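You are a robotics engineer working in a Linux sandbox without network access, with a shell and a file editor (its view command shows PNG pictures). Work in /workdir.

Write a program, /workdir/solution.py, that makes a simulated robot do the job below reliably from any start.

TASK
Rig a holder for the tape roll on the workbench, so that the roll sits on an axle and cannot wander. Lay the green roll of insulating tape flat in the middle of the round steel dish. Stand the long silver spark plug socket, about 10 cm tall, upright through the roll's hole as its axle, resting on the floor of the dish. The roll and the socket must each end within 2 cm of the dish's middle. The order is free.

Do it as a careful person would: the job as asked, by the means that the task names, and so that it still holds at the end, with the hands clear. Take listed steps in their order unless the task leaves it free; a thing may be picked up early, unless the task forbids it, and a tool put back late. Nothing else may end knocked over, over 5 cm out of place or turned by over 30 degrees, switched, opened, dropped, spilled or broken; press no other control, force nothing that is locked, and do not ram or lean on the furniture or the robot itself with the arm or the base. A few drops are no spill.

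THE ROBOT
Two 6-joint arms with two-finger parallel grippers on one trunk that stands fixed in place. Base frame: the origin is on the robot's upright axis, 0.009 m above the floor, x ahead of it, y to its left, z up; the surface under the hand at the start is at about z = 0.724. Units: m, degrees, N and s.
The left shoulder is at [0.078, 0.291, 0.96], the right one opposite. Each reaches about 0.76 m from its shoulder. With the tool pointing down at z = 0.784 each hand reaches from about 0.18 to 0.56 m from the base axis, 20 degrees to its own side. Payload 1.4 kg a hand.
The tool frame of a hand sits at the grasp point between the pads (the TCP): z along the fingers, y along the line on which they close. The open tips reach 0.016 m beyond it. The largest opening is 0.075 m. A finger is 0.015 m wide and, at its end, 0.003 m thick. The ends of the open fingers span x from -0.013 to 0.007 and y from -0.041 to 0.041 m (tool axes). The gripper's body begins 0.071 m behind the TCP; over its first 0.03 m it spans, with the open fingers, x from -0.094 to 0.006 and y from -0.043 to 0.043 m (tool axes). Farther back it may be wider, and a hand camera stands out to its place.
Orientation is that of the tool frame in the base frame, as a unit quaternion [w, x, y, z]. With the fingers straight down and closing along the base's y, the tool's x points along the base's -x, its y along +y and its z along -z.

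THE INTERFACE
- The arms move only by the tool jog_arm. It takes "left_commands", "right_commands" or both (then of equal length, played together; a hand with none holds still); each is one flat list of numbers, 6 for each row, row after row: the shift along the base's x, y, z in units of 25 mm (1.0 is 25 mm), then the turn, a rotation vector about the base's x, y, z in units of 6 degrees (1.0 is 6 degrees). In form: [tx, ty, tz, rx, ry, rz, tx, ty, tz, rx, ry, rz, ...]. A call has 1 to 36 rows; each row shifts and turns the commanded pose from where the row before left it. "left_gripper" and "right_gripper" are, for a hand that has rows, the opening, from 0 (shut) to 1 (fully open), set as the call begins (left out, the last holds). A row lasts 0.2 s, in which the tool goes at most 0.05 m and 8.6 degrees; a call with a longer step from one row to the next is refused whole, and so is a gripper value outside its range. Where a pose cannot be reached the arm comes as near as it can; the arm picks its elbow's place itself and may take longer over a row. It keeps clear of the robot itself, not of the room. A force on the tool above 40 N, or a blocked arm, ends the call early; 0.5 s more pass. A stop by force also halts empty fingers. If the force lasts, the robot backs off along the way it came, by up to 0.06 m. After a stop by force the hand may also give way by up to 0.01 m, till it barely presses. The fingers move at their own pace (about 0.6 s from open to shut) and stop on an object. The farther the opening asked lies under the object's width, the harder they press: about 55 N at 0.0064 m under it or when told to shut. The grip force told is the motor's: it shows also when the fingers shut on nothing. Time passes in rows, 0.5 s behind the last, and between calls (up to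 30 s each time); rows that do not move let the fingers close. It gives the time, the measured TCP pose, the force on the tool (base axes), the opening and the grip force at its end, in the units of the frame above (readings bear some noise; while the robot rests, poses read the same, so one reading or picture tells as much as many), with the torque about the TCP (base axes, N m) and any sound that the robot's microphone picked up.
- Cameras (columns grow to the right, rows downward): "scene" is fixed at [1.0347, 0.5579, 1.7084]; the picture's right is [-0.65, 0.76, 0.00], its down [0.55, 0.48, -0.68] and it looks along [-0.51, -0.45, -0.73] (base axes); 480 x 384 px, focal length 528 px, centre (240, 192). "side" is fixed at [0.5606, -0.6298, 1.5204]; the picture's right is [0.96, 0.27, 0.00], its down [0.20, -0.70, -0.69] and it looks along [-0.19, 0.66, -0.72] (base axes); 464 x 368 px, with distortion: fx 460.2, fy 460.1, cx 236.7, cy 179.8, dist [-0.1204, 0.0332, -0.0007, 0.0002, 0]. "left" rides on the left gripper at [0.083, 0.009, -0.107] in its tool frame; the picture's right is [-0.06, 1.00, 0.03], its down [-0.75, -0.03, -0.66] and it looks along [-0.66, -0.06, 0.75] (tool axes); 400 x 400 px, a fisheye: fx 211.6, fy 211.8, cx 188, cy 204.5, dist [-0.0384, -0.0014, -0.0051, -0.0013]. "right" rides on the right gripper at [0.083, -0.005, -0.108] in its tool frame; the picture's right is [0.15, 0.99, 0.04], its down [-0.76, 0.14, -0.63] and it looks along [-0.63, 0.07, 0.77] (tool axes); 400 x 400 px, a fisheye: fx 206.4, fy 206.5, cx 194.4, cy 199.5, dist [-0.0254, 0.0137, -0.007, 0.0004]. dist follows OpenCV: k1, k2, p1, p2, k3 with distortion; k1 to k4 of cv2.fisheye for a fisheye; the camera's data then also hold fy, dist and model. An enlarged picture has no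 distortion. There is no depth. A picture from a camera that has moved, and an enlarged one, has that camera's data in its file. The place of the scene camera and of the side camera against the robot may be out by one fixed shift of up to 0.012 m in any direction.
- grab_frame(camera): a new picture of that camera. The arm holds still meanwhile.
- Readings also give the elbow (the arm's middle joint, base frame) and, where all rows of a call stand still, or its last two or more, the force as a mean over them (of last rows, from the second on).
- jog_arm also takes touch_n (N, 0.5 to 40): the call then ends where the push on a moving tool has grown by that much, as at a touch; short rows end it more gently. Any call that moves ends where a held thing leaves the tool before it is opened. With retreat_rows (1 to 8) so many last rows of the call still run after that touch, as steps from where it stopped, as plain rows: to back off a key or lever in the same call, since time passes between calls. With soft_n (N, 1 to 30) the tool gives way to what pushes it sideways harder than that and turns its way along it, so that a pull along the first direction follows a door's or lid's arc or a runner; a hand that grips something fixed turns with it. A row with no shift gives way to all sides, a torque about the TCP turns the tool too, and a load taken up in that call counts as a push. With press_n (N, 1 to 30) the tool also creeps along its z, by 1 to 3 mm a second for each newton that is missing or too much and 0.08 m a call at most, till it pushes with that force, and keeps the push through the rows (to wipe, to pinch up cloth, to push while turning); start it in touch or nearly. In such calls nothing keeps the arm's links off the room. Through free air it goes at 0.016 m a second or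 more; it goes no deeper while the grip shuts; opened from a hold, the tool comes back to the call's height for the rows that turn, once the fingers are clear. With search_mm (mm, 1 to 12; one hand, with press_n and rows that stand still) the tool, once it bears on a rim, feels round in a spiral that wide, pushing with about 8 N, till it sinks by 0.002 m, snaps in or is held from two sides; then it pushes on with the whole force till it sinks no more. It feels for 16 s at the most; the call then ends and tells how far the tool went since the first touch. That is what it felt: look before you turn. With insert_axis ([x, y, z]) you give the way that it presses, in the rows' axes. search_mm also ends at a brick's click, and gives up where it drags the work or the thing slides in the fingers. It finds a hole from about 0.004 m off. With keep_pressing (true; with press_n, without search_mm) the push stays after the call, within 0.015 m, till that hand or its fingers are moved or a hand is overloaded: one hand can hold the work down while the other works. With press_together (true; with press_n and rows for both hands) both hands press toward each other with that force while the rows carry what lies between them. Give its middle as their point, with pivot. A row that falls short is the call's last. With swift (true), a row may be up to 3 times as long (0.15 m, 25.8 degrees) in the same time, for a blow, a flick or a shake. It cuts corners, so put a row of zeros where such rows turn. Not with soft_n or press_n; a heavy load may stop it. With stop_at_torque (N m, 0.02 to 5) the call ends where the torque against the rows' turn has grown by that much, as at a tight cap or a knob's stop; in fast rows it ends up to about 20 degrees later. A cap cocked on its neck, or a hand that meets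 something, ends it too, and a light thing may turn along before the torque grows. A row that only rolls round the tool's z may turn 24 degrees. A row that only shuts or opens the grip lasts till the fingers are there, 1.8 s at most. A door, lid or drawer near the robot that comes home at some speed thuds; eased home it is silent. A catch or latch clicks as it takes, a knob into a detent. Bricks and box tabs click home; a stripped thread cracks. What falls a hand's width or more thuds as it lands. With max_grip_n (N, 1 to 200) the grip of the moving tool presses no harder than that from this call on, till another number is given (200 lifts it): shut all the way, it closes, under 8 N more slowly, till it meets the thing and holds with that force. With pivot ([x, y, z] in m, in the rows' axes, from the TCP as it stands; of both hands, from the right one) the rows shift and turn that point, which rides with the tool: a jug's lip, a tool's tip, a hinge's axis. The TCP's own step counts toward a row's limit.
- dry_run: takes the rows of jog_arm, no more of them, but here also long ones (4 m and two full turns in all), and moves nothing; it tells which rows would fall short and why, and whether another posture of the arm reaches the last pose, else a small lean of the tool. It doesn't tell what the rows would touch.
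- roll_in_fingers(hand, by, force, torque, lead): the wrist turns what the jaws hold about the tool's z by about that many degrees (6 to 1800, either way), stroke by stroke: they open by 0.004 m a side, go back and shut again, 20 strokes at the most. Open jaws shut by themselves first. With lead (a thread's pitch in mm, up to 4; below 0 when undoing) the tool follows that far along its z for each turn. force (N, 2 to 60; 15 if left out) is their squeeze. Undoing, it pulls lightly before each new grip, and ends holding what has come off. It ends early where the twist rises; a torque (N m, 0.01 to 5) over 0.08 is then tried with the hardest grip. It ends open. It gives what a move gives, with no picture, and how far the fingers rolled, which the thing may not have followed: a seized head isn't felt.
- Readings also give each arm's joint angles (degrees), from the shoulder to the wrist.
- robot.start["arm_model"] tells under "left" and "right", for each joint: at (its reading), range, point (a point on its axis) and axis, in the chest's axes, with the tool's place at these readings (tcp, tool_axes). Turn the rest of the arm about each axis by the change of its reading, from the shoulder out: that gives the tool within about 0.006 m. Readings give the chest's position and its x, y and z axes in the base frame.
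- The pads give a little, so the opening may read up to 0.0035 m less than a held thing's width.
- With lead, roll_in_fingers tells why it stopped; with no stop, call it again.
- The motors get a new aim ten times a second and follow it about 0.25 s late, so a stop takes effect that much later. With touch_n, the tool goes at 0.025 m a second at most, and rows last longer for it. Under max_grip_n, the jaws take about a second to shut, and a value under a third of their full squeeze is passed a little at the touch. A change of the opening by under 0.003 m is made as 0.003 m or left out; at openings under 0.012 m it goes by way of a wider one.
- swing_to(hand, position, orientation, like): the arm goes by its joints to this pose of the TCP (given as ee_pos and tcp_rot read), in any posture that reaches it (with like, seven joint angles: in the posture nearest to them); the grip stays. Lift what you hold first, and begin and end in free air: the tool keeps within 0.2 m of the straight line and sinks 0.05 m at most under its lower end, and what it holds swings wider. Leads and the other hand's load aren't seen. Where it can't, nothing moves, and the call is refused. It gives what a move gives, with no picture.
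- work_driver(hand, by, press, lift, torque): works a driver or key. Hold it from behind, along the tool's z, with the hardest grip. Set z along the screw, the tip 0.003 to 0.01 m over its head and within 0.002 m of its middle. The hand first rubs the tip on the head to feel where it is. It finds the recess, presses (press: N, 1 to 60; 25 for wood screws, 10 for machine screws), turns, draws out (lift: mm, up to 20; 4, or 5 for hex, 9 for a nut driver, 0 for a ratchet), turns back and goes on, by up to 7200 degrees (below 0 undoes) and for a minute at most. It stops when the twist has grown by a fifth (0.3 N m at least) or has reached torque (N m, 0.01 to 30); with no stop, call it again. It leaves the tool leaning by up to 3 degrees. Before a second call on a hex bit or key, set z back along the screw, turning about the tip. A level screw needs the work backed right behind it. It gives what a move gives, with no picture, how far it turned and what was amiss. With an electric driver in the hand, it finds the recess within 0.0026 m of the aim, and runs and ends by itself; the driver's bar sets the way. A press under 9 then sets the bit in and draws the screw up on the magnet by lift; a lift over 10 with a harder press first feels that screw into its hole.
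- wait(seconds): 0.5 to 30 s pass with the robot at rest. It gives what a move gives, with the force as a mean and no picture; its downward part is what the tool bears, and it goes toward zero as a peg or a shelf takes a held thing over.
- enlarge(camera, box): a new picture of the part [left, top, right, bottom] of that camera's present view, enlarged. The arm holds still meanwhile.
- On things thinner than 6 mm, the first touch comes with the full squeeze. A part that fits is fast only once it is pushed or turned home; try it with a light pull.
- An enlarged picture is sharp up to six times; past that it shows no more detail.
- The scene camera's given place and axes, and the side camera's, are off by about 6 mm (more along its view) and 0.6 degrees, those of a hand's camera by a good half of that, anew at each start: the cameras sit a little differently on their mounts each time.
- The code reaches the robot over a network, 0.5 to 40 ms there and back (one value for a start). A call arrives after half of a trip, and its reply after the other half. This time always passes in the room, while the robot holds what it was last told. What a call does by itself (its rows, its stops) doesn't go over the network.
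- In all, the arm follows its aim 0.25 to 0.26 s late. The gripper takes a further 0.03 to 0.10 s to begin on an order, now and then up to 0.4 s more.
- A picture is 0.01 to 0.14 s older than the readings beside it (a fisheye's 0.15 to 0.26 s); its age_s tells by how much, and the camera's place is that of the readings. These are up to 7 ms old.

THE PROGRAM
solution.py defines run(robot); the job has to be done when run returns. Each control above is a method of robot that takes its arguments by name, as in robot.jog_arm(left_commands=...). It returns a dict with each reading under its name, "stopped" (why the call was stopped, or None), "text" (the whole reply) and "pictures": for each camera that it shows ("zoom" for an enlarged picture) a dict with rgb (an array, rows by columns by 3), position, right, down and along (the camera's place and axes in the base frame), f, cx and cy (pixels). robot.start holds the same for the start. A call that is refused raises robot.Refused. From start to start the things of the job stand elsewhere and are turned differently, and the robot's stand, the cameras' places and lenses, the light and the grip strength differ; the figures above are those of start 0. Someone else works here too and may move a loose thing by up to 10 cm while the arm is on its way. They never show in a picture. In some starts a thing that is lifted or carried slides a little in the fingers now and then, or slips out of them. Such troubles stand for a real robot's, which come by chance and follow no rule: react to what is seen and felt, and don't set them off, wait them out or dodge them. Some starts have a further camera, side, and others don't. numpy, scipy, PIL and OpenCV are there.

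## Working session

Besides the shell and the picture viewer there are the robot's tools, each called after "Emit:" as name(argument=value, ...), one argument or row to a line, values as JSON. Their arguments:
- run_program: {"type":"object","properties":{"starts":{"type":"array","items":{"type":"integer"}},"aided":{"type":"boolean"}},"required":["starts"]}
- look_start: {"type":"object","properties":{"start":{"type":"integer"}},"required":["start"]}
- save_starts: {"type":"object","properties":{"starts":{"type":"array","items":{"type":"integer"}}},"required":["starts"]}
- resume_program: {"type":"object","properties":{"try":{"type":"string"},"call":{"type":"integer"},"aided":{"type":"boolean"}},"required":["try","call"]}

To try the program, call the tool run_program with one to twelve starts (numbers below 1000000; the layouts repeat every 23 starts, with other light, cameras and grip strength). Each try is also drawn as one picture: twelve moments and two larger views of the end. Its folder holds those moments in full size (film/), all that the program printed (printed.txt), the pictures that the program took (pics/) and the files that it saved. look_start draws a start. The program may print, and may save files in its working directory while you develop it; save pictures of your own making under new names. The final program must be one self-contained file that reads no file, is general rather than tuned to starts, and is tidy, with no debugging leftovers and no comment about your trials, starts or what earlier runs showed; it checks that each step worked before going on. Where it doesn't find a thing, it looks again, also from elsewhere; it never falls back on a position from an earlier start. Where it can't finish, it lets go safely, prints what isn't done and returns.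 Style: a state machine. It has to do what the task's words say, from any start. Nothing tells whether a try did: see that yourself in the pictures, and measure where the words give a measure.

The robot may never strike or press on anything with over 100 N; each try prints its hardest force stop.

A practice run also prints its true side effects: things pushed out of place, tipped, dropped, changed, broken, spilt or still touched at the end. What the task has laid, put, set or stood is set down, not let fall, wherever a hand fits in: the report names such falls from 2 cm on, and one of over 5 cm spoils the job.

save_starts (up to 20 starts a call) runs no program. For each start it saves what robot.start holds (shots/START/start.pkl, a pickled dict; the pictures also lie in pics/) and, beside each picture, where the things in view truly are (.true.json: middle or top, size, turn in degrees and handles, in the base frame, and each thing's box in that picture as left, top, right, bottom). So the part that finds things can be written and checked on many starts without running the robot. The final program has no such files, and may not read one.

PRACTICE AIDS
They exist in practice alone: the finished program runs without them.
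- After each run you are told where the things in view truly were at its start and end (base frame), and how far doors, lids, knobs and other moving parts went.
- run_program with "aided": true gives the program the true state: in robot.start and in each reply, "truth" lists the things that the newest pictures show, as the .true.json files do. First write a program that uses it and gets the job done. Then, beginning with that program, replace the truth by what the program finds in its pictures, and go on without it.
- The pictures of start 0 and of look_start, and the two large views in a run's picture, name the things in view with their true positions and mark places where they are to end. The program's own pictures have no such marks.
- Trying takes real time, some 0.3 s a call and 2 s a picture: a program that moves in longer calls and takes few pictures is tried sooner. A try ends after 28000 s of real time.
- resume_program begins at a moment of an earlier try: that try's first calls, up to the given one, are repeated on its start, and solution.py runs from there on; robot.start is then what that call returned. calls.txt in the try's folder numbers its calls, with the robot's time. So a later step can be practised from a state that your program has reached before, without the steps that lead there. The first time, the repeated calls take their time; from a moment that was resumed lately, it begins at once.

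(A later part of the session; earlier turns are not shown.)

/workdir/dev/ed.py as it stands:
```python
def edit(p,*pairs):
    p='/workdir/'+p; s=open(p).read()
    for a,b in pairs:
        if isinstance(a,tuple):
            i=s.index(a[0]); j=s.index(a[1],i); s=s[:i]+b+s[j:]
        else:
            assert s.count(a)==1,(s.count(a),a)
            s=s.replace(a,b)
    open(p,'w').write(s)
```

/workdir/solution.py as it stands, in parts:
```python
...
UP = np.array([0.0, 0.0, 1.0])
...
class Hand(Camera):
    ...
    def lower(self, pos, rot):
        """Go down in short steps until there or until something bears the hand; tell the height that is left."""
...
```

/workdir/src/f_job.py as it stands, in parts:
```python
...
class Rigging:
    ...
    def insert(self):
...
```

```bash
cd /workdir && ls . src dev && cat dev/build.sh && cat src/f_job.py
```

```text
.:
dev
pics
runs
shots
solution.py
src
start0

dev:
aided1.py
aided2.py
bl.py
build.sh
c1.py
c2.py
cam.py
common.py
ed.py
exp.sh
exp5.py
exp_grip.py
explib.py
final_v1.py
final_v2.py
fits.py
fr.py
k1.py
k2.py
kin.py
l0.py
l1.py
l2.py
l3.py
l4.py
l5.py
l6.py
l7.py
l8.py
ld.py
lg.sh
lib.py
lying.pkl
lying2.pkl
m0.png
m1.png
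m2.png
m3.png
m4.png
m5.png
mont.py
n1.py
o1.py
o2.py
p1.py
pic.py
reach.py
replay.py
rp.py
sh.py
spy.py
src_bak1
t.png
t1.py
t2.py
t3.py
t4.py
t5.py
t6.py
t7.py
tile.py
v1.py
v2.py
w1.py

src:
a_geom.py
b_view.py
c_find.py
d_hand.py
e_plan.py
f_job.py
#!/bin/sh
cd /workdir; cat src/[a-y]_*.py > solution.py
[ "$1" = dev ] && cat dev/spy.py >> solution.py
[ "$1" = noside ] && sed 's/^NOSIDE=False/NOSIDE=True/' dev/spy.py >> solution.py
[ "$1" = topple ] && sed 's/^TOPPLE=False/TOPPLE=True/' dev/spy.py >> solution.py
[ "$1" = drop ] && sed 's/^DROP=False/DROP=True/' dev/spy.py >> solution.py
[ "$1" = giveup ] && sed 's/^GIVEUP=False/GIVEUP=True/' dev/spy.py >> solution.py
[ "$1" = lose ] && sed 's/^LOSE=False/LOSE=True/' dev/spy.py >> solution.py
python -c "import ast;ast.parse(open('/workdir/solution.py').read())"; wc -l solution.py
# ---------------------------------------------------------------- the job

class State(Enum):
    SURVEY = auto()
    DECIDE = auto()
    PICK = auto()
    TIP_OVER = auto()
    STROKE = auto()
    SET_ASIDE = auto()
    LAY = auto()
    INSERT = auto()
    WITHDRAW = auto()
    GIVE_UP = auto()
    PUT_BACK = auto()
    END = auto()


class Rigging:
    """The state machine. Each state is the method of its name and returns the next state."""

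    MAX_SETBACKS, MAX_CARRIES = 20, 30
    CENTRED = 0.016  # from the dish's middle; leaves a margin for the cameras
    STRAY = {DISH: 0.2, SOCKET: 0.3, TAPE: 0.6}  # how far each thing may get from where it was last

    def __init__(self, robot):
        self.robot = robot
        self.hands = [Hand(robot, name) for name in ("left", "right")]
        self.cameras = [Camera(robot, name) for name in ("scene", "side") if name in robot.start["pictures"]]
        self.bench = self.scale = None
        self.things = {}
        self.origins = {}  # where the things first stood
        self.job = None
        self.held = None  # the carried thing, in tool axes
        self.dropped = set()  # the things that have slipped out and not been set down since
        self.carries = self.setbacks = 0

    def run(self):
        state = State.SURVEY
        while state is not State.END:
            state = self.attempt(state)

    def attempt(self, state):
        try:
            return getattr(self, state.name.lower())()
        except (Trouble, self.robot.Refused) as trouble:
            print(f"{state.name}: {trouble}")
        if self.job:
            self.job.hand.unlucky.append(self.job.hand.rot[:, 1])
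        self.setbacks += 1
        return State.WITHDRAW if self.setbacks < self.MAX_SETBACKS else State.GIVE_UP

    # ---- states

    def survey(self):
        """Find all that is not in the hand, if need be from other viewpoints."""
        missing = [kind for kind in (DISH, TAPE, SOCKET) if not (self.held and kind is self.job.kind)]
        for cameras in self.viewpoints():
            if self.bench or self.gauge(cameras):
                missing = [kind for kind in missing if not self.locate(kind, cameras, fallen_too=kind in self.things)]
            if not missing:
                break
        missing = [kind for kind in missing if not (self.bench and self.locate(kind, self.cameras))]
        if missing:
            print("Not found:", ", ".join(kind.name for kind in missing))
            self.things = without(self.things, *missing)
            return State.GIVE_UP
        if not self.origins:
            self.origins = {kind: self.things[kind].foot for kind in (DISH, TAPE, SOCKET)}
            self.tie_cameras()
        return State.DECIDE

    def decide(self):
        if not self.held:
            if not self.undone():
                print("Done: the roll lies in the middle of the dish and the socket stands through it.")
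                return State.END
            self.carries += 1
            if self.carries > self.MAX_CARRIES:
                return State.GIVE_UP
            if not self.things[TAPE].upright:
                self.job = cheapest(shove for hand in self.hands for shove in shoves(hand, self.things))
                return State.TIP_OVER
            planner = Planner(self.hands, self.things, self.cameras[0].frame(), self.origins.values())
            if self.things[SOCKET].upright:
                laid = self.in_dish(self.things[TAPE].foot) and TAPE not in self.dropped
                self.job = planner.toward_dish(SOCKET if laid else TAPE)
            else:
                self.job = cheapest(planner.rightings())
            return State.PICK
        if self.job.aside:
            return State.SET_ASIDE
        return State.LAY if self.job.kind is TAPE else State.INSERT

    def pick(self):
        kind, hand = self.job.kind, self.job.hand
        body = self.things[kind]
        rot = self.best_grasp()[1]
        steep = rot @ turn([0, np.radians(max(lean_against(rot[2]) - 35, 0)), 0])
        if body.upright:
            self.find_from_above(kind, steep)
        else:
            self.find_lying(steep)
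        pos, rot = self.best_grasp()
        self.travel(hand, pos, rot)
        self.watch_neighbours(pos, kind)
        if body.upright:
            hover = max(0.05 if kind is TAPE else 0.07, body.at(kind.height)[2] + 0.06 - (pos + rot @ hand.lens)[2])
            hand.move(self.drawn_back(kind, pos + hover * UP, rot, 45), rot)
            self.align(kind)
        if kind is TAPE and hand.shortfall(pos, rot) > 0.007 and not self.in_dish(body.foot):
            self.job = hook(hand, self.things)
            return State.STROKE
        if hand.shortfall(pos, rot) > 0.012:
            raise Trouble(f"the {kind.name} is out of this grasp's reach")
        hand.settle(pos + 0.04 * UP, rot, 0.002)
        doubt = 0.0 if body.upright else 0.006
        if hand.lower(pos - doubt * UP, rot) > 0.008 + 2 * doubt:
            raise Trouble(f"the fingers did not get down round the {kind.name}")
        gentle = kind is TAPE and kind not in self.dropped
        hand.grip(0.0, kind.weight * self.scale ** 3, max_grip_n=30 if gentle else 200)
        self.held = body.gripped(hand.pos, hand.rot)
        self.held.foot[1] = 0.0  # the jaws have centred it
        self.check_grip()
        self.rise(hand)
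        self.check_grip()
        return State.DECIDE

    def tip_over(self):
        """Get ready to push a roll flat that has come to stand on its tread."""
        self.take_bearings()
        self.watch_neighbours(self.job.start)
        return State.STROKE

    def stroke(self):
        """Push the roll flat, or draw it within reach of a grasp."""
        _, _, hand, start, way, rot, opening = self.job
        self.travel(hand, start, rot)
        hand.grip(opening)
        hand.settle(start + 0.03 * UP, rot, 0.003)
        gap = hand.lower(start, rot)
        if gap > 0.02:
            raise Trouble("the finger did not get down to the roll")
        hand.move(start + way + max(gap, 0) * UP, rot, 0.03)
        return State.WITHDRAW

    def set_aside(self):
        """Put the held thing on a bare spot, for another grasp or to clear the way."""
        hand = self.job.hand
        pos, rot = self.stance(self.job.aside, without(self.things, self.job.kind))
        self.travel(hand, pos, rot)
        self.watch_neighbours(pos)
        hand.settle(pos + 0.045 * UP, rot, 0.005)
        self.set_down(pos, rot, doubt=0.04)
        return State.WITHDRAW

    def lay(self):
        hand = self.job.hand
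        pos, rot = self.come_over_dish(TILTS)
        hand.move(pos + 0.075 * UP, rot)
        self.align(DISH)
        pos, rot = self.stance(self.seat(), without(self.things, TAPE, DISH), TILTS)
        hand.settle(pos + 0.04 * UP, rot, 0.003)
        self.set_down(pos, rot)
        return State.WITHDRAW

    def insert(self):
        hand, tape = self.job.hand, self.things[TAPE]
        rot = self.come_over_dish()[1]

        def pose(foot):
            upright = turn(np.cross(rot @ self.held.axis, UP)) @ rot
            return foot - upright @ self.held.foot, upright

        hole = tape.at(TAPE_H)
        for look in range(12):
            pos, upright = pose(hole + (0.012 if look else 0.035) * UP)
            hand.settle(pos, upright, 0.001 if look else 0.003)
            self.measure_socket_and_roll()
            pos, upright = pose(tape.at(0.4 * TAPE_H))
            if look and apart(pos, hand.pos) < 0.002 and hand.lower(pos, upright) < 0.005:
                break
        else:
            raise Trouble("the socket does not go into the roll's hole")
        pos, upright = pose(self.things[DISH].at(SEAT_H))
        steps = 2 + int(apart(pos, hand.pos) / 0.005)
        for step in np.linspace(hand.pos, pos + 0.006 * UP, steps)[1:]:
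            hand.move(step, upright)  # the socket draws the roll to the very middle
        self.set_down(pos, upright)
        return State.WITHDRAW

    def withdraw(self):
        """Take the working hand up and out of the cameras' way."""
        if self.job:
            kind, hand = self.job.kind, self.job.hand
            if self.held and self.grip_holds():
                self.travel(hand, *self.stance(self.things[kind], {}))
            else:
                if self.held:
                    self.dropped.add(kind)
                    self.things[kind] = self.things[kind].shifted(flat(hand.pos - mark(kind, self.things[kind])))
                self.held = None
                if hand.opening < 0.9 * JAW_OPEN:
                    hand.grip(1.0)
                self.park(hand, hand.home)
        return State.SURVEY

    def give_up(self):
        """Put back what is held, take the hand away and tell what is left to do."""
        for _ in range(3):
            if self.held and self.grip_holds():
                self.attempt(State.PUT_BACK)
        self.attempt(State.WITHDRAW)
        print("Not done:", "; ".join(self.undone() or ["the result could not be confirmed"]))
        return State.END

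    def put_back(self):
        """Lower the held thing where it was taken up."""
        pos, rot = self.stance(self.things[self.job.kind], without(self.things, self.job.kind))
        self.travel(self.job.hand, pos, rot)
        self.set_down(pos, rot, doubt=0.1)
        return State.WITHDRAW

    # ---- looking

    def viewpoints(self):
        """Cameras to search with: as the arms stand, then with each hand in turn looking round."""
        yield self.cameras
        for hand in self.hands:
            self.park(hand)
        for hand in self.hands:
            for outward in (40, 0, -35, 70):
                self.park(hand, np.sign(hand.base[1]) * outward)
                yield [*self.cameras, hand]
            self.park(hand)

    def gauge(self, cameras):
        """The bench's height and the things' scale, from how large the roll looks."""
        level = self.hands[0].base[2] - 0.16
        seen = list(filter(None, (camera.search(TAPE, Plan(), level, level / BENCH_H, 3, depth=0.1) for camera in cameras)))
        if seen:
            self.scale = np.mean([body.view.eye[2] / (BENCH_H + (body.view.eye - body.foot)[2] / body.scale) for body in seen])
            self.bench = BENCH_H * self.scale
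            self.things[TAPE] = self.resting(TAPE, seen[0])
        return bool(seen)

    def tie_cameras(self):
        """Make the further fixed camera agree with the first on a thing that both see."""
        for camera in self.cameras[1:]:
            for kind in (DISH, TAPE):
                ours, theirs = (self.search_near(kind, 1, viewer) for viewer in (self.cameras[0], camera))
                if ours and theirs:
                    camera.offset = self.resting(kind, theirs).foot - self.resting(kind, ours).foot
                    break

    def locate(self, kind, cameras, fallen_too=True):
        """Look where the thing was, then round there, also for it fallen over; at first, look everywhere."""
        def sightings(known):
            if known:
                yield from (camera.measure(kind, [known]) for camera in cameras)
            plan = Plan(known.foot[:2], [self.STRAY[kind]] * 2) if known else Plan()
            for fallen in (False, True) if fallen_too and kind in FALLEN else (False,):
                for camera in cameras:
                    yield camera.search(kind, plan, self.bench, self.scale, 4 if known else 5, fallen=fallen)

        for sighting in filter(None, sightings(self.things.get(kind))):
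            body = self.resting(kind, sighting)
            if self.can_be(kind, body):
                self.things[kind] = body
                return True
        return False

    def can_be(self, kind, body):
        """Tell the thing from others that look like it: those are too far off, or have been there all along."""
        if not self.origins:
            return True
        strayed = apart(mark(kind, body), mark(kind, self.things[kind]))
        if min(strayed, apart(body.foot, self.origins[kind])) < kind.radius + 0.015:
            return True
        return strayed < self.STRAY[kind] and any(camera.sees_change(mark(kind, body)) for camera in self.cameras)

    def resting(self, kind, body):
        """The body, moved along its line of sight to the height of what it rests on."""
        def foot_on(floor):
            return flat(at_height(body.view.eye, body.at(kind.height), floor + kind.height * self.scale)) + floor * UP

        if body.upright:
            seated = foot_on(self.bench + SEAT_H * self.scale)
            return Body(seated if kind is not DISH and self.in_dish(seated) else foot_on(self.bench), UP, self.scale)
        if kind is TAPE:
            rise = self.scale * (TAPE_R * norm(flat(body.axis)) + TAPE_H / 2 * abs(body.axis[2]))
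            low, high = (at_height(body.view.eye, mark(kind, body), self.bench + seat * self.scale + rise) for seat in (0, SEAT_H))
            return tipped_tape(high if self.in_dish(high) else low, body.axis, self.scale)
        foot, top = (flat(at_height(body.view.eye, body.at(end), self.bench + SOCKET_R * self.scale)) for end in (0, SOCKET_H))
        return lying_socket((foot + top) / 2 + self.bench * UP, unit(top - foot), self.scale)

    def seat(self):
        return Body(self.things[DISH].at(SEAT_H), UP, self.scale)

    def in_dish(self, point):
        return DISH in self.things and apart(point, self.things[DISH].foot) < FLOOR_R * self.scale

    def undone(self):
        feet = {kind: body.foot for kind, body in without(self.things, *self.dropped).items() if body.upright}

        def near(a, b, distance):
            return a in feet and b in feet and apart(feet[a], feet[b]) < distance

        goals = {"the roll is not laid in the middle of the dish": near(TAPE, DISH, self.CENTRED),
                 "the socket is not stood through it there": near(SOCKET, DISH, self.CENTRED) and near(SOCKET, TAPE, 0.012)}
        return [text for text, reached in goals.items() if not reached]

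    def drawn_back(self, kind, pos, rot, cone):
        """The place, back from this one, at which the thing is within that angle of the hand camera's axis."""
        hand = self.job.hand
        sight = rot @ hand.lens_axes[2]
        places = pos - np.outer(np.arange(0, 0.3, 0.01), unit(flat(sight)))
        cosines = unit(self.things[kind].at(kind.height / 2) - places - rot @ hand.lens) @ sight
        return places[np.argmax(cosines > np.cos(np.radians(cone)))]

    def search_near(self, kind, tries, camera):
        foot = self.things[kind].foot
        return camera.search(kind, Plan(foot[:2], (0.16, 0.16)), foot[2], self.scale, tries)

    def look_down_on(self, kind, rot):
        hand = self.job.hand
        self.park(next(other for other in self.hands if other is not hand))
        above = flat(mark(kind, self.things[kind])) + self.cruising(hand, rot) * UP
        self.travel(hand, self.drawn_back(kind, above, rot, 36), rot)

    def find_from_above(self, kind, rot):
        """Bring the thing into the hand camera's view, and correct the hand's pose by it."""
        hand = self.job.hand
        self.look_down_on(kind, rot)
        seen = filter(None, [self.search_near(kind, 2, hand), hand.measure(kind, [self.things[kind]])])
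        self.correct(kind, max(seen, key=lambda body: body.match, default=None), 0.045)

    def take_bearings(self):
        """Correct the hand's pose by the dish, whose outline is sharp from every side."""
        self.find_from_above(DISH, tool_axes(self.job.hand.heading_to(self.things[DISH].foot), 30))

    def find_lying(self, rot):
        """Correct the hand's pose by the dish, and then sideways by the lying socket."""
        hand, known = self.job.hand, self.things[SOCKET]
        self.take_bearings()
        self.look_down_on(SOCKET, rot)
        view = hand.zoom(mark(SOCKET, known), 0.09)
        sheen = find_sheen(view, known)
        body = max((fit_lying(view, guess) for guess in (known, sheen) if guess), key=lambda body: body.match)
        if body.axis @ known.axis < 0:
            self.things[SOCKET] = end_for_end(known)
            raise Trouble("the socket lies the other way round")
        self.correct(SOCKET, self.resting(SOCKET, body) if is_lying(body) else sheen, 0.045)

    def align(self, kind, levelling=1.0):
        """Correct the hand's pose by a close look at the thing."""
        hand = self.job.hand
        self.correct(kind, hand.measure(kind, [self.things[kind]]) or self.search_near(kind, 1, hand), 0.022, levelling)

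    def correct(self, kind, body, leeway, levelling=1.0):
        """Make the hand's pose agree with its view of a thing whose pose is known."""
        hand, known = self.job.hand, self.things[kind]
        if not body:
            raise Trouble(f"the hand's camera does not find the {kind.name}")
        tilt = np.cross(body.axis, known.axis)
        level = turn(tilt @ hand.rot * (0.5 if kind is SOCKET else levelling))
        error = hand.pos + hand.rot @ level @ hand.rot.T @ (mark(kind, body) - hand.pos) - mark(kind, known)
        if norm(error) > leeway or norm(tilt) > 0.25:
            raise Trouble(f"the {kind.name} is not where it was")
        hand.skew, hand.offset = hand.skew @ level, hand.offset + error

    def watch_neighbours(self, place, *others):
        """Before the hand goes down, see that nothing near has been moved."""
        for kind, known in without(self.things, self.job.kind, *others).items():
            if apart(known.foot, place) < 0.28 + kind.radius and self.locate(kind, self.cameras):
                if apart(known.foot, self.things[kind].foot) > 0.015:
                    raise Trouble(f"the {kind.name} is not where it was")

    def measure_socket_and_roll(self):
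        """See where the roll's hole is and how the socket sits in the fingers; it may have slid."""
        hand = self.job.hand
        self.check_grip()
        self.align(TAPE, levelling=0.0)
        known = self.held.carried(hand.pos, hand.rot)
        view = hand.zoom(known.at(0.4 * SOCKET_H), 0.065)
        socket = max((fit(view, shaft_outline, known.shifted(-slide * known.axis), 0.004, 3)
                      for slide in (0.0, 0.01)), key=lambda body: body.match)
        if socket.match > 0.35:
            self.held = socket.gripped(hand.pos, hand.rot)

    # ---- moving

    def cruising(self, hand, rot):
        """The TCP's height at which hand and load pass over the things."""
        return self.bench + SOCKET_H * self.scale + 0.045 + hand.hang(rot) if self.bench else hand.base[2] + 0.08

    def rise(self, hand):
        for _ in range(2):
            height = self.cruising(hand, hand.rot)
            if hand.pos[2] < height - 0.012:
                hand.move(flat(hand.pos) + height * UP, hand.rot, 0.1)

    def travel(self, hand, pos, rot):
        """Rise, then go over the things to above that place."""
        self.rise(hand)
        hand.move(flat(pos) + max(pos[2], self.cruising(hand, rot)) * UP, rot)

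    def park(self, hand, heading=None):
        """Hold the hand high and near its shoulder; by default turned outward."""
        if heading is None:
            heading = np.sign(hand.base[1]) * 40
        rot = tool_axes(heading, 20)
        pos = flat(hand.base) + turn(np.radians(heading) * UP) @ [0.28, 0, self.cruising(hand, rot) + 0.09]
        if norm(hand.pos - pos) > 0.03:
            self.travel(hand, pos, rot)

    def best_grasp(self):
        kind = self.job.kind
        pos, rot, cost = grasps(self.job.hand, kind, self.things[kind], self.things, self.job.leans)
        best = np.unravel_index(np.argmin(cost + self.job.onward[:, None]), cost.shape)
        return pos[best], rot[best]

    def stance(self, goal, things, tilts=np.zeros(1)):
        """The best pose of the hand that brings the held thing to that goal."""
        hand = self.job.hand
        rot = holds(hand, goal, lean_against(self.held.axis) + tilts)
        pos = goal.foot - rot @ self.held.foot
        scraping = np.maximum(self.bench + 0.001 + hand.hang(rot) - pos[..., 2], 0) * (tilts[:, None] > 0)
        cost = strain(hand, pos, rot, things) + 0.1 * tilts[:, None] + 500 * scraping
        best = np.unravel_index(np.argmin(cost), cost.shape)
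        return pos[best], rot[best]

    def come_over_dish(self, *tilts):
        """Find the dish with the hand's camera and go above it; tell the pose that ends in its middle."""
        seat, things = self.seat(), without(self.things, self.job.kind, TAPE, DISH)
        self.find_from_above(DISH, self.stance(seat, things, *tilts)[1])
        self.watch_neighbours(seat.foot, TAPE, DISH)
        pos, rot = self.stance(seat, things, *tilts)
        if self.job.hand.shortfall(pos, rot) > (0.015 if self.job.kind is TAPE else 0.003):
            self.job = self.job._replace(aside=self.things[self.job.kind])
            raise Trouble("the dish is out of this grasp's reach")
        self.travel(self.job.hand, pos, rot)
        self.check_grip()
        return pos, rot

    def set_down(self, pos, rot, doubt=0.02):
        """Lower the held thing until it is borne, near the height expected, and only then let go."""
        hand = self.job.hand
        skid = 0.002 * unit(flat(pos - hand.base))  # the soft wrist yields outward as it presses
        gap = hand.lower(pos - skid - doubt * UP, rot) - doubt
        self.check_grip()
        if gap > doubt:
            raise Trouble(f"the {self.job.kind.name} has come to rest too high")
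        left = self.held.carried(flat(hand.pos) + pos[2] * UP, hand.rot)
        self.things[self.job.kind] = Body(left.foot, UP if left.upright else flat(left.axis), self.scale)
        self.held, hand.unlucky = None, []
        self.dropped.discard(self.job.kind)
        hand.grip(1.0)

    def grip_holds(self):
        return -0.008 < self.job.hand.opening - 2 * self.job.kind.radius * self.scale < 0.003

    def check_grip(self):
        if not self.grip_holds():
            raise Trouble(f"the {self.job.kind.name} is not in the fingers")


def run(robot):
    Rigging(robot).run()
```

```bash
cd /workdir && cat src/d_hand.py src/e_plan.py
```

```text
# ---------------------------------------------------------------- arms

JAW_OPEN = 0.075

# Balls that enclose fingers, gripper, wrist and camera stalk: x, y (to either side), z in tool axes, and radius.
HAND_BALLS = np.array([
    (0.0, 0.040, 0.008, 0.008), (-0.006, 0.041, -0.015, 0.013), (-0.012, 0.040, -0.045, 0.020),
    (-0.050, 0.040, -0.055, 0.022), (-0.006, 0.062, -0.070, 0.014), (-0.045, 0.058, -0.075, 0.018),
    (-0.080, 0.058, -0.075, 0.018), (-0.015, 0.025, -0.088, 0.025), (-0.044, 0.0, -0.120, 0.040),
    (-0.044, 0.0, -0.170, 0.040), (-0.044, 0.0, -0.220, 0.050), (0.020, 0.005, -0.125, 0.013),
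    (0.045, 0.005, -0.122, 0.013), (0.070, 0.005, -0.120, 0.013)])


class Trouble(Exception):
    """A step has not worked; the state machine looks again and plans anew."""


class Hand(Camera):
    """One arm with its camera. Its poses are the readings as corrected by what that camera has seen."""

    TILT = 3.0
    LEVELS = np.linspace(-0.036, 0.036, 7)
    JOINTS = [0, 1, 3, 4, 5, 6]
    PLAY = np.radians([0.2, 0.7, 0.4, 0.4, 0.2, 0.25])  # lead that a joint needs to overcome its friction
    STIFFNESS = np.array([80.0, 80.0, 80.0, 10.0, 10.0, 10.0])  # N m per radian

    def __init__(self, robot, name):
        super().__init__(robot, name)
        self.reading, self.at_rest = robot.start, True
        model = robot.start["arm_model"][name]
        chest, axes = np.array(robot.start["chest position"]), np.array(robot.start["chest axes"])
        self.q_model = np.radians(model["at"])[self.JOINTS]
        self.limits = np.radians(model["range"])[self.JOINTS]
        self.pivots = chest + np.array(model["point"])[self.JOINTS] @ axes
        self.hinges = unit(np.array(model["axis"])[self.JOINTS] @ axes)
        self.p_model = chest + np.array(model["tcp"]) @ axes
        self.r_model = Rotation.from_matrix((np.array(model["tool_axes"]) @ axes).T).as_matrix()
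        self.base = self.pivots[0]
        self.skew = np.eye(3)  # the true hand against its reading, in tool axes
        self.slack = np.zeros(6)  # by which each joint's command leads it, for friction
        self.lead = np.zeros(6)  # shift and turn by which the tool's command leads it, for a load or a push
        self.load = 0.0
        self.unlucky = []  # the jaws' directions in steps that have failed
        self.home = self.heading_to(self.pos)
        first = View(self.first_picture)
        fingers = fit(first, finger_outline(self.rot, self.opening), Body(self.pos), 0.003, 0.01)
        self.lens = (first.eye - (fingers.foot if fingers.match > 0.45 else self.pos)) @ self.rot
        self.lens_axes = first.axes @ self.rot
        self.balls = np.vstack([HAND_BALLS, HAND_BALLS * [1, -1, 1, 1], np.r_[self.lens - 0.014 * self.lens_axes[2], 0.016]])

    @property
    def pos(self):
        return self.reading[self.name + "_ee_pos"] - self.offset

    @property
    def rot(self):
        return Rotation.from_quat(np.roll(self.reading[self.name + "_tcp_rot"], -1)).as_matrix() @ self.skew

    @property
    def opening(self):
        return self.reading[self.name + "_opening"]

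    def heading_to(self, point):
        return heading_of(point - self.base)

    def hang(self, rot):
        """How far the hand's lowest point lies under the TCP."""
        return np.max(self.balls[:, 3] - rot[..., 2, :] @ self.balls[:, :3].T, axis=-1)

    def placed(self, picture):
        view = View(picture)
        view.eye, view.axes = self.pos + self.rot @ self.lens, self.lens_axes @ self.rot.T
        return view

    def steady(self):
        if not self.at_rest:
            self.reading, self.at_rest = self.robot.wait(seconds=0.5), True

    def forward(self, q):
        """TCP places and orientations for rows of joint angles, and each joint's lever for a weight."""
        rot, shift = np.tile(np.eye(3), (len(q), 1, 1)), np.zeros((len(q), 3))
        pivots, hinges = [], []
        for j in range(6):
            pivots.append(rot @ self.pivots[j] + shift)
            hinges.append(rot @ self.hinges[j])
            step = turn(hinges[j] * (q[:, j] - self.q_model[j])[:, None])
            rot, shift = step @ rot, np.einsum("nij,nj->ni", step, shift - pivots[j]) + pivots[j]
        pos = rot @ self.p_model + shift
        levers = np.cross(hinges, pos - np.array(pivots))[..., 2].T
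        return pos - self.offset, rot @ self.r_model @ self.skew, levers

    def inverse(self, pos, rot):
        """Joint angles for rows of poses, and the reach (m) that each leaves to spare."""
        yaw, pitch, _, _, swing, roll = self.hinges
        base, shoulder, elbow, wrist, fork, flange = self.pivots
        knuckle = flange + roll * ((fork - flange) @ roll)
        change = rot @ self.skew.T @ self.r_model.T
        reach = pos + self.offset + change @ (knuckle - self.p_model) - base
        heading = angle_about(yaw, knuckle - base, reach)
        roll_now, swing_rolled, reach = (turned(yaw, -heading, v) for v in (change @ roll, change @ swing, reach))
        swing_now = unit(np.cross(pitch, roll_now)) * np.sign(swing @ np.cross(pitch, roll))
        dip = angle_about(pitch, swing, swing_now)
        span = base + reach + turned(pitch, dip, wrist - knuckle) - shoulder
        upper, fore = elbow - shoulder, wrist - elbow
        cosine = (norm(span) ** 2 - upper @ upper - fore @ fore) / (2 * norm(upper) * norm(fore))
        bend = np.arccos(np.clip(cosine, -1, 0.96)) - angle_about(pitch, upper, fore)
        lift = angle_about(pitch, upper + turned(pitch, bend, fore), span)
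        q = self.q_model + np.stack([heading, lift, bend, dip - lift - bend,
                                     angle_about(swing_now, turned(pitch, dip, roll), roll_now),
                                     angle_about(roll_now, swing_now, swing_rolled)], axis=1)
        q = (q + np.pi) % (2 * np.pi) - np.pi
        room = np.minimum(q - self.limits[:, 0], self.limits[:, 1] - q).min(axis=1)
        return q, np.minimum(norm(upper) + norm(fore) - 0.009 - norm(span), 0.17 * (room - 0.1))

    def within_reach(self, pos, rot):
        """The nearest pose that the arm can take: drawn in, pushed out or tilted outward."""
        inward = unit(flat(self.base - pos))
        shifts, tilts = (grid.ravel() for grid in np.meshgrid(np.arange(-50, 100) / 500, np.radians(np.arange(0, 60, 2))))
        places, axes = pos + np.outer(shifts, inward), turn(np.outer(tilts, np.cross(UP, inward))) @ rot
        beyond = np.maximum(-0.002 - self.inverse(places, axes)[1], 0)
        best = np.argmin(np.abs(shifts) + 0.4 * tilts + 100 * beyond)
        return places[best], axes[best]

    def shortfall(self, pos, rot):
        near, tilted = self.within_reach(pos, rot)
        return norm(near - pos) + 0.1 * norm(turn_between(rot, tilted))

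    def between(self, before, after):
        """The tool's shifts and turns between rows of joint angles."""
        (pos, rot, _), (new_pos, new_rot, _) = self.forward(before), self.forward(after)
        return np.hstack([new_pos - pos, turn_between(rot, new_rot)])

    def path_to(self, pos, rot, speed):
        """Joint angles for an eased move round the shoulder, and the share of the way done at each."""
        first, last = self.inverse(np.array([self.pos, pos]), np.array([self.rot, rot]))[0]
        count = int(1 + max(norm(pos - self.pos) / (0.2 * speed), np.degrees(np.abs(last - first).max()) / 5))
        ease = (1 - np.cos(np.linspace(0, np.pi, count + 1))) / 2
        sweep = angle_about(UP, self.pos - self.base, pos - self.base)
        spokes = np.outer(1 - ease, self.pos - self.base) + np.outer(ease, turn(-sweep * UP) @ (pos - self.base))
        axes = self.forward(first + np.outer(ease, last - first))[1]
        path = self.inverse(self.base + turned(UP, sweep * ease, spokes), axes)[0]
        path[1:] = np.clip(path[1:], self.limits[:, 0] + 0.085, self.limits[:, 1] - 0.085)
        return path, ease

    def jog(self, rows, **options):
        """Send the rows, and tell whether the arm could reach them all."""
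        options[self.name + "_commands"] = [float(x) for x in np.ravel(rows)]
        self.reading, self.at_rest = self.robot.jog_arm(**options), False
        if self.reading["stopped"]:
            self.slack, self.lead = np.zeros((2, 6))
            raise Trouble(self.reading["stopped"])
        return "out of reach" not in self.reading["text"]

    def move(self, pos, rot, speed=0.15):
        """One move to the nearest pose in reach, each joint led by its play and sag; tell the shift and turn left."""
        pos, rot = self.within_reach(pos, rot)
        path, ease = self.path_to(pos, rot, speed)
        leads = self.between(path, path + self.load * self.forward(path)[2] / self.STIFFNESS)
        leads += np.outer(1 - ease, self.lead - leads[0])
        slacks = [self.slack]
        for way in np.diff(path, axis=0):
            slacks.append(slacks[-1] + np.minimum(way ** 2 / 2e-5, 1) * (np.sign(way) * self.PLAY - slacks[-1]))
        aims = path + slacks
        rows = (self.between(aims[:-1], aims[1:]) + np.diff(leads, axis=0)) / np.repeat([0.025, np.radians(6)], 3)
        parts = 1 + np.maximum(norm(rows[:, :3]) / 1.95, norm(rows[:, 3:]) / 1.4).astype(int)
        rows = np.repeat(rows / parts[:, None], parts, axis=0)
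        for first in range(0, len(rows), 36):
            if not self.jog(rows[first:first + 36]):
                break
        reached = self.inverse(self.pos[None], self.rot[None])[0][0]
        self.lead, self.slack = leads[-1], np.clip(aims[-1] - reached, -self.PLAY, self.PLAY)
        self.slack += 0.6 * (slacks[-1] - self.slack) * (np.abs(reached - path[0]) > np.radians(0.15))
        if norm(pos - self.pos) > 0.05:
            raise Trouble(f"the {self.name} arm has stopped short")
        return np.r_[pos - self.pos, turn_between(self.rot, rot)]

    def settle(self, pos, rot, across=0.0015, tries=4):
        """Move, and correct until the hand is that near as seen from above."""
        for _ in range(tries):
            miss = self.move(pos, rot)
            if norm(miss[:2]) < across and abs(miss[2]) < 0.005:
                break

    def lower(self, pos, rot):
        """Go down in short steps until there or until something bears the hand; tell the height that is left."""
        stalls, push = 0, np.zeros(6)
        for _ in range(40):
            gap = self.pos[2] - pos[2]
            if gap < 0.001 or stalls == (2 if gap < 0.035 else 3):
                break
            miss = self.move(pos + UP * max(gap - 0.007, -0.001), rot)
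            push = (push + miss) * (miss[2] < -0.002)
            stalls = stalls + 1 if self.pos[2] - pos[2] > gap - 0.0012 else 0
        self.lead = self.lead + push * (stalls > 0)
        return self.pos[2] - pos[2]

    def grip(self, opening, load=0.0, **options):
        """Open or shut the jaws, and from now on reckon with that load."""
        self.load = load
        self.jog(np.zeros((7, 6)), **{self.name + "_gripper": opening}, **options)


# ---------------------------------------------------------------- choosing arm, lean and heading

SHELF = np.array([0.18, 0.425, 0.865])  # front, half width and top of the shelf that bears the arms
LEANS = np.arange(0.0, 63, 2)  # of the fingers against a thing's axis
ANY_LEANS = np.arange(-138.0, 139, 4)  # the same, for standing a fallen socket up
SWINGS = np.arange(-90.0, 91, 6)  # of the hand's heading against the arm's
TILTS = np.arange(0.0, 11, 2)  # by which the roll may be tipped as it is laid down
RELAY = 1.2  # the cost of handling a thing twice

# A carry. onward: the goal's cost for each of the leans; aside: the pose on the bench, or None for the dish.
Job = namedtuple("Job", "cost kind hand leans onward aside")
# A level move of the TCP, from start by way, that shifts the roll without gripping it.
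Stroke = namedtuple("Stroke", "cost kind hand start way rot opening")


def cheapest(jobs):
    return min(jobs, key=lambda job: job.cost)


def without(things, *kinds):
    return {kind: body for kind, body in things.items() if kind not in kinds}


def room_at(points, things):
    """Distance from each point to the nearest thing or to the robot's shelf."""
    gaps = [norm(np.maximum(np.abs(points) - SHELF, 0)) - 0.008]
    for kind, body in things.items():
        way = points - body.at(kind.height / 2)
        along = way @ body.axis
        beside = norm(way - along[..., None] * body.axis) - kind.radius * body.scale
        if kind is DISH:
            beside = np.maximum(beside, (FLOOR_R - DISH_R) * body.scale - beside)
        gaps.append(np.hypot(np.maximum(beside, 0), np.maximum(np.abs(along) - kind.height / 2 * body.scale, 0)))
    return np.min(gaps, axis=0)


def strain(hand, pos, rot, things):
    """The cost of each pose in a grid of leans by swings: it grows as reach or room run out, and where a step failed."""
    shape, pos, rot = pos.shape[:2], pos.reshape(-1, 3), rot.reshape(-1, 3, 3)
    balls = pos[:, None] + hand.balls[:, :3] @ np.swapaxes(rot, 1, 2)
    room = np.min(np.minimum(room_at(balls, things), apart(balls, hand.base) - 0.06) - hand.balls[:, 3], axis=1)
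    spare, spare_above = (hand.inverse(pos + rise * UP, rot)[1] for rise in (0.0, 0.08))
    lack = np.maximum(1 - np.array([spare, spare_above, room]) / 0.035, 0) ** 2
    swing = angle_about(UP, np.cross(UP, pos - hand.base), rot[..., 1])
    cost = [1, 0.3, 1] @ lack + 200 * np.maximum(-spare, 0) + 400 * np.maximum(0.008 - room, 0) + 0.12 * swing ** 2
    cost += sum(0.2 * np.exp(20 * (rot[..., 1] @ jaws - 1)) for jaws in hand.unlucky)
    return cost.reshape(shape)


def holds(hand, body, leans):
    """The hand's orientations, leans by swings, that have level jaws across the thing's axis."""
    if body.upright:
        return tool_axes(hand.heading_to(body.foot) + SWINGS, leans[:, None])
    return tool_axes(heading_of(body.axis) + 180 * (leans < 0), leans - 90 * np.sign(leans))[:, None]


def grasps(hand, kind, body, things, leans):
    """Places, orientations and costs of the grasps on a thing, leans by swings; on the lying socket, by side shifts."""
    rot = holds(hand, body, leans)
    if kind is SOCKET and body.upright:
        pos = body.at(SOCKET_H - 0.022) - flat(0.004 * rot[..., 2])
        awkward = np.maximum(np.abs(leans[:, None] - 8) - 58, 0) ** 2 / 20
    else:
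        height = hand.hang(rot) + 0.002
        ground = body.foot if kind is TAPE else body.at(SOCKET_H - 0.03) - SOCKET_R * body.scale * UP
        pos = ground + height[..., None] * UP - flat(0.008 * rot[..., 2]) * (kind is TAPE)
        tips = height + rot[..., 2, :] @ [0.006, 0, 0.014] - 0.012 * np.maximum(rot[..., 2, 0], 0)
        awkward = (np.maximum(tips - 0.003, 0) / (0.006 if kind is TAPE else 0.003)) ** 2
    if not body.upright:
        sides = np.array([-1, 0, 1])
        pos, rot, awkward = pos + 0.018 * sides[:, None] * rot[..., 1], rot.repeat(3, axis=1), awkward + np.abs(sides)
    ease = 0.15 * np.minimum(((leans[:, None] - 28) / 30) ** 2, 2)
    return pos, rot, strain(hand, pos, rot, without(things, kind)) + awkward + ease


def best_stroke(hand, starts, way, rot, opening, things, extra):
    """The cheapest in a grid of strokes, each with its extra cost."""
    onward = [strain(hand, starts + part * way, rot, without(things, TAPE)) for part in (0.25, 0.5, 0.75, 1)]
    cost = extra + strain(hand, starts, rot, things) + np.max(onward, axis=0)
    best = np.unravel_index(np.argmin(cost), cost.shape)
    return Stroke(cost[best], TAPE, hand, starts[best], way, rot[best], opening)


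def hook(hand, things):
    """A pull toward the shoulder, the hand rolled so that one fingertip is in the roll's hole."""
    hole, leans = things[TAPE].at(0.8 * TAPE_H), np.arange(46.0, 69, 2)
    rot = tool_axes(hand.heading_to(hole), leans)[:, None] @ turn(np.outer([-0.7, 0.7], UP))
    starts = hole - np.einsum("lsij,sj->lsi", rot, HAND_BALLS[0, :3] * [[1, 1, 1], [1, -1, 1]])
    return best_stroke(hand, starts, 0.06 * unit(flat(hand.base - hole)), rot, 1.0, without(things, TAPE), 0.15 * leans[:, None])


def shoves(hand, things):
    """Pushes that lay the tipped roll over, to either side; the fingers form a fork from which it cannot roll."""
    tape, rim, leans = things[TAPE], things[DISH].at(DISH_H)[2], np.arange(0.0, 51, 2)[:, None]
    top = mark(TAPE, tape) + TAPE_R * tape.scale * unit(UP - tape.axis * tape.axis[2])
    for way in np.outer([-1, 1], unit(flat(tape.axis))):
        rot = tool_axes(heading_of(way) + np.arange(0, 360, 90), leans)
        starts = flat(top) - 0.07 * way + (max(top[2] - 0.02, rim + 0.005) + hand.hang(rot))[..., None] * UP
        cramped = max(0.04 - room_at(mark(TAPE, tape) + 0.04 * way, without(things, TAPE)), 0)
        yield best_stroke(hand, starts, 0.11 * way, rot, 0.45, things, 200 * cramped + ((leans - 18) / 40) ** 2)


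class Planner:
    """Finds the next carry on the cheapest way to the goal. Costs are tables of hands by leans."""

    def __init__(self, hands, things, view, corners):
        self.hands, self.things = hands, things
        a, b, c = corners
        self.spots = np.array([a + flat(u * (b - a) + v * (c - a)) / 8 + [ahead, 0, 0]
                               for u in range(9) for v in range(9 - u) for ahead in (0.0, 0.06)])
        disc = np.vstack([radius * compass(12) for radius in (0.015, 0.03, 0.045, 0.06)])
        warm = sample(warmth(view), view.project(self.spots[:, None] + disc))
        self.clutter = np.mean(warm < 0.4 * np.median(warm), axis=1)

    def free_spots(self, kind, radius):
        """Places between those where the things stood, each with a cost for what is not seen to be bare wood."""
        free = (room_at(self.spots, without(self.things, kind)) > radius) & (apart(self.spots, self.things[DISH].foot) > DISH_R)
        return zip(self.spots[free], 3 * self.clutter[free])

    def costs(self, kind, body, things, leans=LEANS):
        return np.array([grasps(hand, kind, body, things, leans)[2].min(axis=1) for hand in self.hands])

    def dish_costs(self, kind, things):
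        dish = things[DISH]
        costs = self.costs(kind, Body(dish.at(SEAT_H), UP, dish.scale), without(things, DISH, TAPE))
        if kind is SOCKET:
            return costs
        return np.min([[np.interp(LEANS + tilt, LEANS, row) + 0.06 * tilt for row in costs] for tilt in TILTS], axis=0)

    def carry(self, kind, starts, ends, aside=None, rest=0.0, leans=LEANS):
        return cheapest(Job(np.min(a + b) + rest, kind, hand, leans, b, aside) for hand, a, b in zip(self.hands, starts, ends))

    def direct(self, kind, things):
        return self.carry(kind, self.costs(kind, things[kind], things), self.dish_costs(kind, things))

    def at_best(self, kind, things):
        relayed = self.costs(kind, things[kind], things).min() + RELAY + self.dish_costs(kind, things).min()
        return min(self.direct(kind, things).cost, relayed)

    def detours(self, kind, rest):
        """Carries of a thing to each free spot, with the cost of the rest of the work from there."""
        starts = self.costs(kind, self.things[kind], self.things)
        for spot, clutter in self.free_spots(kind, kind.radius + 0.03):
            aside = Body(spot, UP, self.things[kind].scale)
            then = {**self.things, kind: aside}
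            yield self.carry(kind, starts, self.costs(kind, aside, then), aside, RELAY + clutter + rest(then))

    def toward_dish(self, kind):
        """Straight there, by way of a spot for another hand or grasp, or after moving the socket out of the way."""
        best = self.direct(kind, self.things)
        if best.cost > RELAY:
            best = cheapest([best, *self.detours(kind, lambda then: self.direct(kind, then).cost)])
        if kind is TAPE and best.cost > self.at_best(kind, without(self.things, SOCKET)) + 2 * RELAY:
            best = cheapest([best, *self.detours(SOCKET, lambda then: self.at_best(kind, then) + RELAY)])
        return best

    def rightings(self):
        """Carries that stand the fallen socket up, or that first turn it on the bench so that a hand can."""
        def costs(body):
            return self.costs(SOCKET, body, self.things, ANY_LEANS)

        starts, scale = costs(self.things[SOCKET]), self.things[SOCKET].scale
        for spot, clutter in self.free_spots(SOCKET, 0.065):
            stood = Body(spot, UP, scale)
            ends, rest = costs(stood), clutter + self.direct(SOCKET, {**self.things, SOCKET: stood}).cost
            yield self.carry(SOCKET, starts, ends, stood, rest, ANY_LEANS)
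            for axis in compass(8):
                laid = lying_socket(spot, axis, scale)
                halfway = costs(laid)
                yield self.carry(SOCKET, starts, halfway, laid, RELAY + np.min(halfway + ends) + rest, ANY_LEANS)
```

```bash
cd /workdir && ls runs | tail -8; ls runs/050_start58 runs/050_start58/film; grep -n "did not get down" runs/050_start58/log.txt | head -3
```

```text
046_start540640
047_start7
048_start78393
049_start540640
049_start78393
050_start53
050_start58
050_start79
runs/050_start58:
calls.txt
film
film.png
log.txt
pics
printed.txt
rec.pkl
solution.py

runs/050_start58/film:
00_0s.png
01_19s.png
02_75s.png
03_122s.png
04_164s.png
05_247s.png
06_349s.png
07_418s.png
08_488s.png
09_559s.png
10_648s.png
11_786s.png
244:164 PRINT PICK: the fingers did not get down round the socket
281:188 PRINT PICK: the fingers did not get down round the socket
317:211 PRINT PICK: the fingers did not get down round the socket
```

```bash
cd /workdir && sed -n 222,246p runs/050_start58/log.txt | cut -c1-230; cat runs/050_start58/printed.txt | tail -5
```

```text
150     fit dish_o 0.76 [0.83 0.63] at [0.508 0.49  0.817] moved [-4. -1. 12.] [0.1 0.1]
150     fit dish_o 0.76 [0.82 0.63] at [0.508 0.49  0.817] moved [ 11.   9. -12.] [0.1 0.1]
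150     fit dish_o 0.76 [0.83 0.63] at [0.508 0.49  0.817] moved [-4. -8. 24.] [0.  0.1]
151     fit dish_o 0.74 [0.8  0.63] at [0.508 0.49  0.817] moved [16. -1. -0.] [0.1 0. ]
151   correct dish offset [-6.8 -6.5 -3.6] skew [ 2.2 -3.  -1.4]
152       mv l [0.507 0.264 0.98 ] lean 40 [0.7 1.6 1.5] [-0.3  0.8  0.2] [6.0, -2.9, 0.2] 0.0747
154     fit lying_ 0.48 [0.08 0.88 0.6  0.37] at [0.515 0.317 0.836] moved [-5.  2.  4.] [-12.5 -55.9]
154     fit lying_ 0.48 [0.88 0.08 0.37 0.61] at [0.492 0.216 0.833] moved [-3.  2.  1.] [12.5 55.9]
154     fit lying_ 0.48 [0.08 0.87 0.59 0.38] at [0.515 0.317 0.836] moved [ 5. -3.  4.] [-12.5 -55.9]
154     fit lying_ 0.48 [0.88 0.08 0.37 0.61] at [0.492 0.216 0.833] moved [ 7. -3.  1.] [12.5 55.9]
154   correct socket offset [-16.8  -1.5  -3.6] skew [ 2.2 -3.  -1.4]
155       mv l [0.502 0.244 0.98 ] lean 40 [-1.1 -0.4  0.5] [ 0.1  0.3 -0.1] [4.0, -1.8, -0.1] 0.0747
156     fit tape_o 0.90 [0.99 0.99 0.98 0.92 0.24 0.72 0.85] at [0.5   0.491 0.832] moved [-0. -0.  0.] [0.2 0.2]
157     fit dish_o 0.74 [0.76 0.7 ] at [0.49  0.489 0.812] moved [-3. -2. -5.] [0.7 0.6]
158       mv l [0.502 0.244 0.873] lean 40 [ 1.4 -2.6  0.4] [-0.3 -0.5 -0.1] [-2.1, 1.4, 1.6] 0.0747
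159       mv l [0.502 0.244 0.873] lean 40 [-0.9  0.8 -0.9] [0.2 0.  0. ] [1.3, -0.4, 1.5] 0.0747
160       mv l [0.502 0.244 0.865] lean 40 [0.  0.1 0.3] [ 0.1 -0.2  0. ] [-0.5, -0.7, 1.7] 0.0747
161       mv l [0.502 0.244 0.858] lean 40 [0.2 0.5 0.4] [ 0.  -0.4 -0. ] [-0.7, -0.9, 1.4] 0.0747
162       mv l [0.502 0.244 0.852] lean 40 [-0.2  0.4  0.2] [0.2 0.2 0. ] [-1.9, 0.3, 1.5] 0.0747
163       mv l [0.502 0.244 0.845] lean 40 [0.2 0.1 6.7] [ 0.2  0.1 -0. ] [2.0, -1.6, 3.9] 0.0747
164       mv l [0.502 0.244 0.845] lean 40 [ 1.4 -0.7  6. ] [-0.1  0.5 -0.7] [2.7, -4.1, 6.7] 0.0747
164   lower gap 23.7 i[0.493, 0.49, 0.843]t0 s[0.485, 0.489, 0.841]t0 s[0.5, 0.261, 0.831]t90
164 PRINT PICK: the fingers did not get down round the socket
164 == WITHDRAW i[0.493, 0.49, 0.843]t0 s[0.485, 0.489, 0.841]t0 s[0.5, 0.261, 0.831]t90
165       mv l [0.504 0.243 0.98 ] lean 40 [ 0.1  1.4 -1.9] [ 0.1  0.3 -0.1] [-4.5, 1.7, -3.2] 0.0747
PICK: the fingers did not get down round the socket
PICK: the fingers did not get down round the socket
PICK: the fingers did not get down round the socket
PICK: the fingers did not get down round the socket
Not done: the socket is not stood through it there
```

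View /workdir/runs/050_start58/film/04_164s.png

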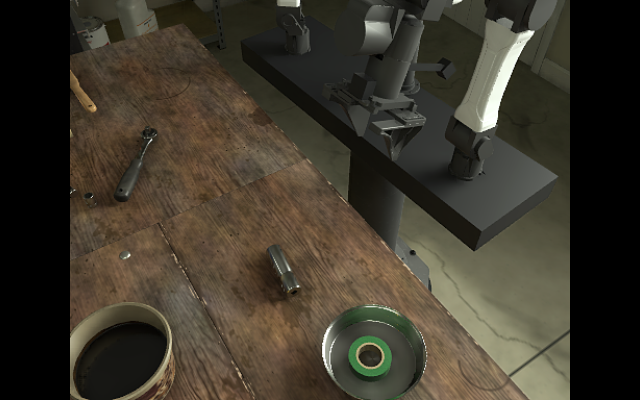

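```bash
cd /workdir && cp solution.py dev/final_v3a.py && python - <<'E'
import sys; sys.path.insert(0,'dev')
from ed import edit
edit('src/f_job.py',("""        doubt = 0.0 if body.upright else 0.006
        if hand.lower(pos - doubt * UP, rot) > 0.008 + 2 * doubt:
""","""        deeper, leeway = (0.0, 0.008) if body.upright else (0.006, 0.028)
        if hand.lower(pos - deeper * UP, rot) > leeway:
"""))
E
sh dev/build.sh topple
```

```text
1559 solution.py
```

Emit:
run_program(
  starts=[58],
  aided=true,
)

```text
start 58: the program ran to its end; ended at 323 s after 331 calls; force stops 0; side effects: none; picture: runs/051_start58/film.png
truly, at the start (base frame, m): insulating tape middle [0.544, 0.054, 0.828], turned 16.0 degrees; steel parts dish middle [0.485, 0.489, 0.841], turned -85.0 degrees; spark plug socket middle [0.536, 0.271, 0.87], turned 122.0 degrees; ratchet middle [0.592, -0.172, 0.836], turned -132.0 degrees; new spark plug middle [0.689, -0.423, 0.831], turned -1.0 degrees; spark plug carton middle [0.689, -0.414, 0.828], turned -91.0 degrees; wire brush middle [0.604, -0.52, 0.838], turned -91.0 degrees; extension bar middle [0.754, -0.242, 0.828], turned -77.0 degrees; socket middle [0.716, -0.12, 0.833], turned -50.0 degrees; new air filter middle [0.699, -0.549, 0.846], turned -101.0 degrees; plastic tub middle [0.802, 0.276, 0.864], turned -131.0 degrees; funnel middle [0.808, -0.425, 0.888], turned -136.0 degrees
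truly, at the end (base frame, m): insulating tape middle [0.485, 0.489, 0.843], turned 135.0 degrees; steel parts dish middle [0.485, 0.489, 0.841], turned -85.0 degrees; spark plug socket middle [0.487, 0.491, 0.885], turned -14.0 degrees; wire brush middle [0.604, -0.52, 0.838], turned -91.0 degrees
PICK: the tape roll is not where it was
PICK: toppled on purpose
PICK: stopped in row 6 (left hand): the held thing left the tool; the commanded pose is now the measured one
Done: the roll lies in the middle of the dish and the socket stands through it.
```

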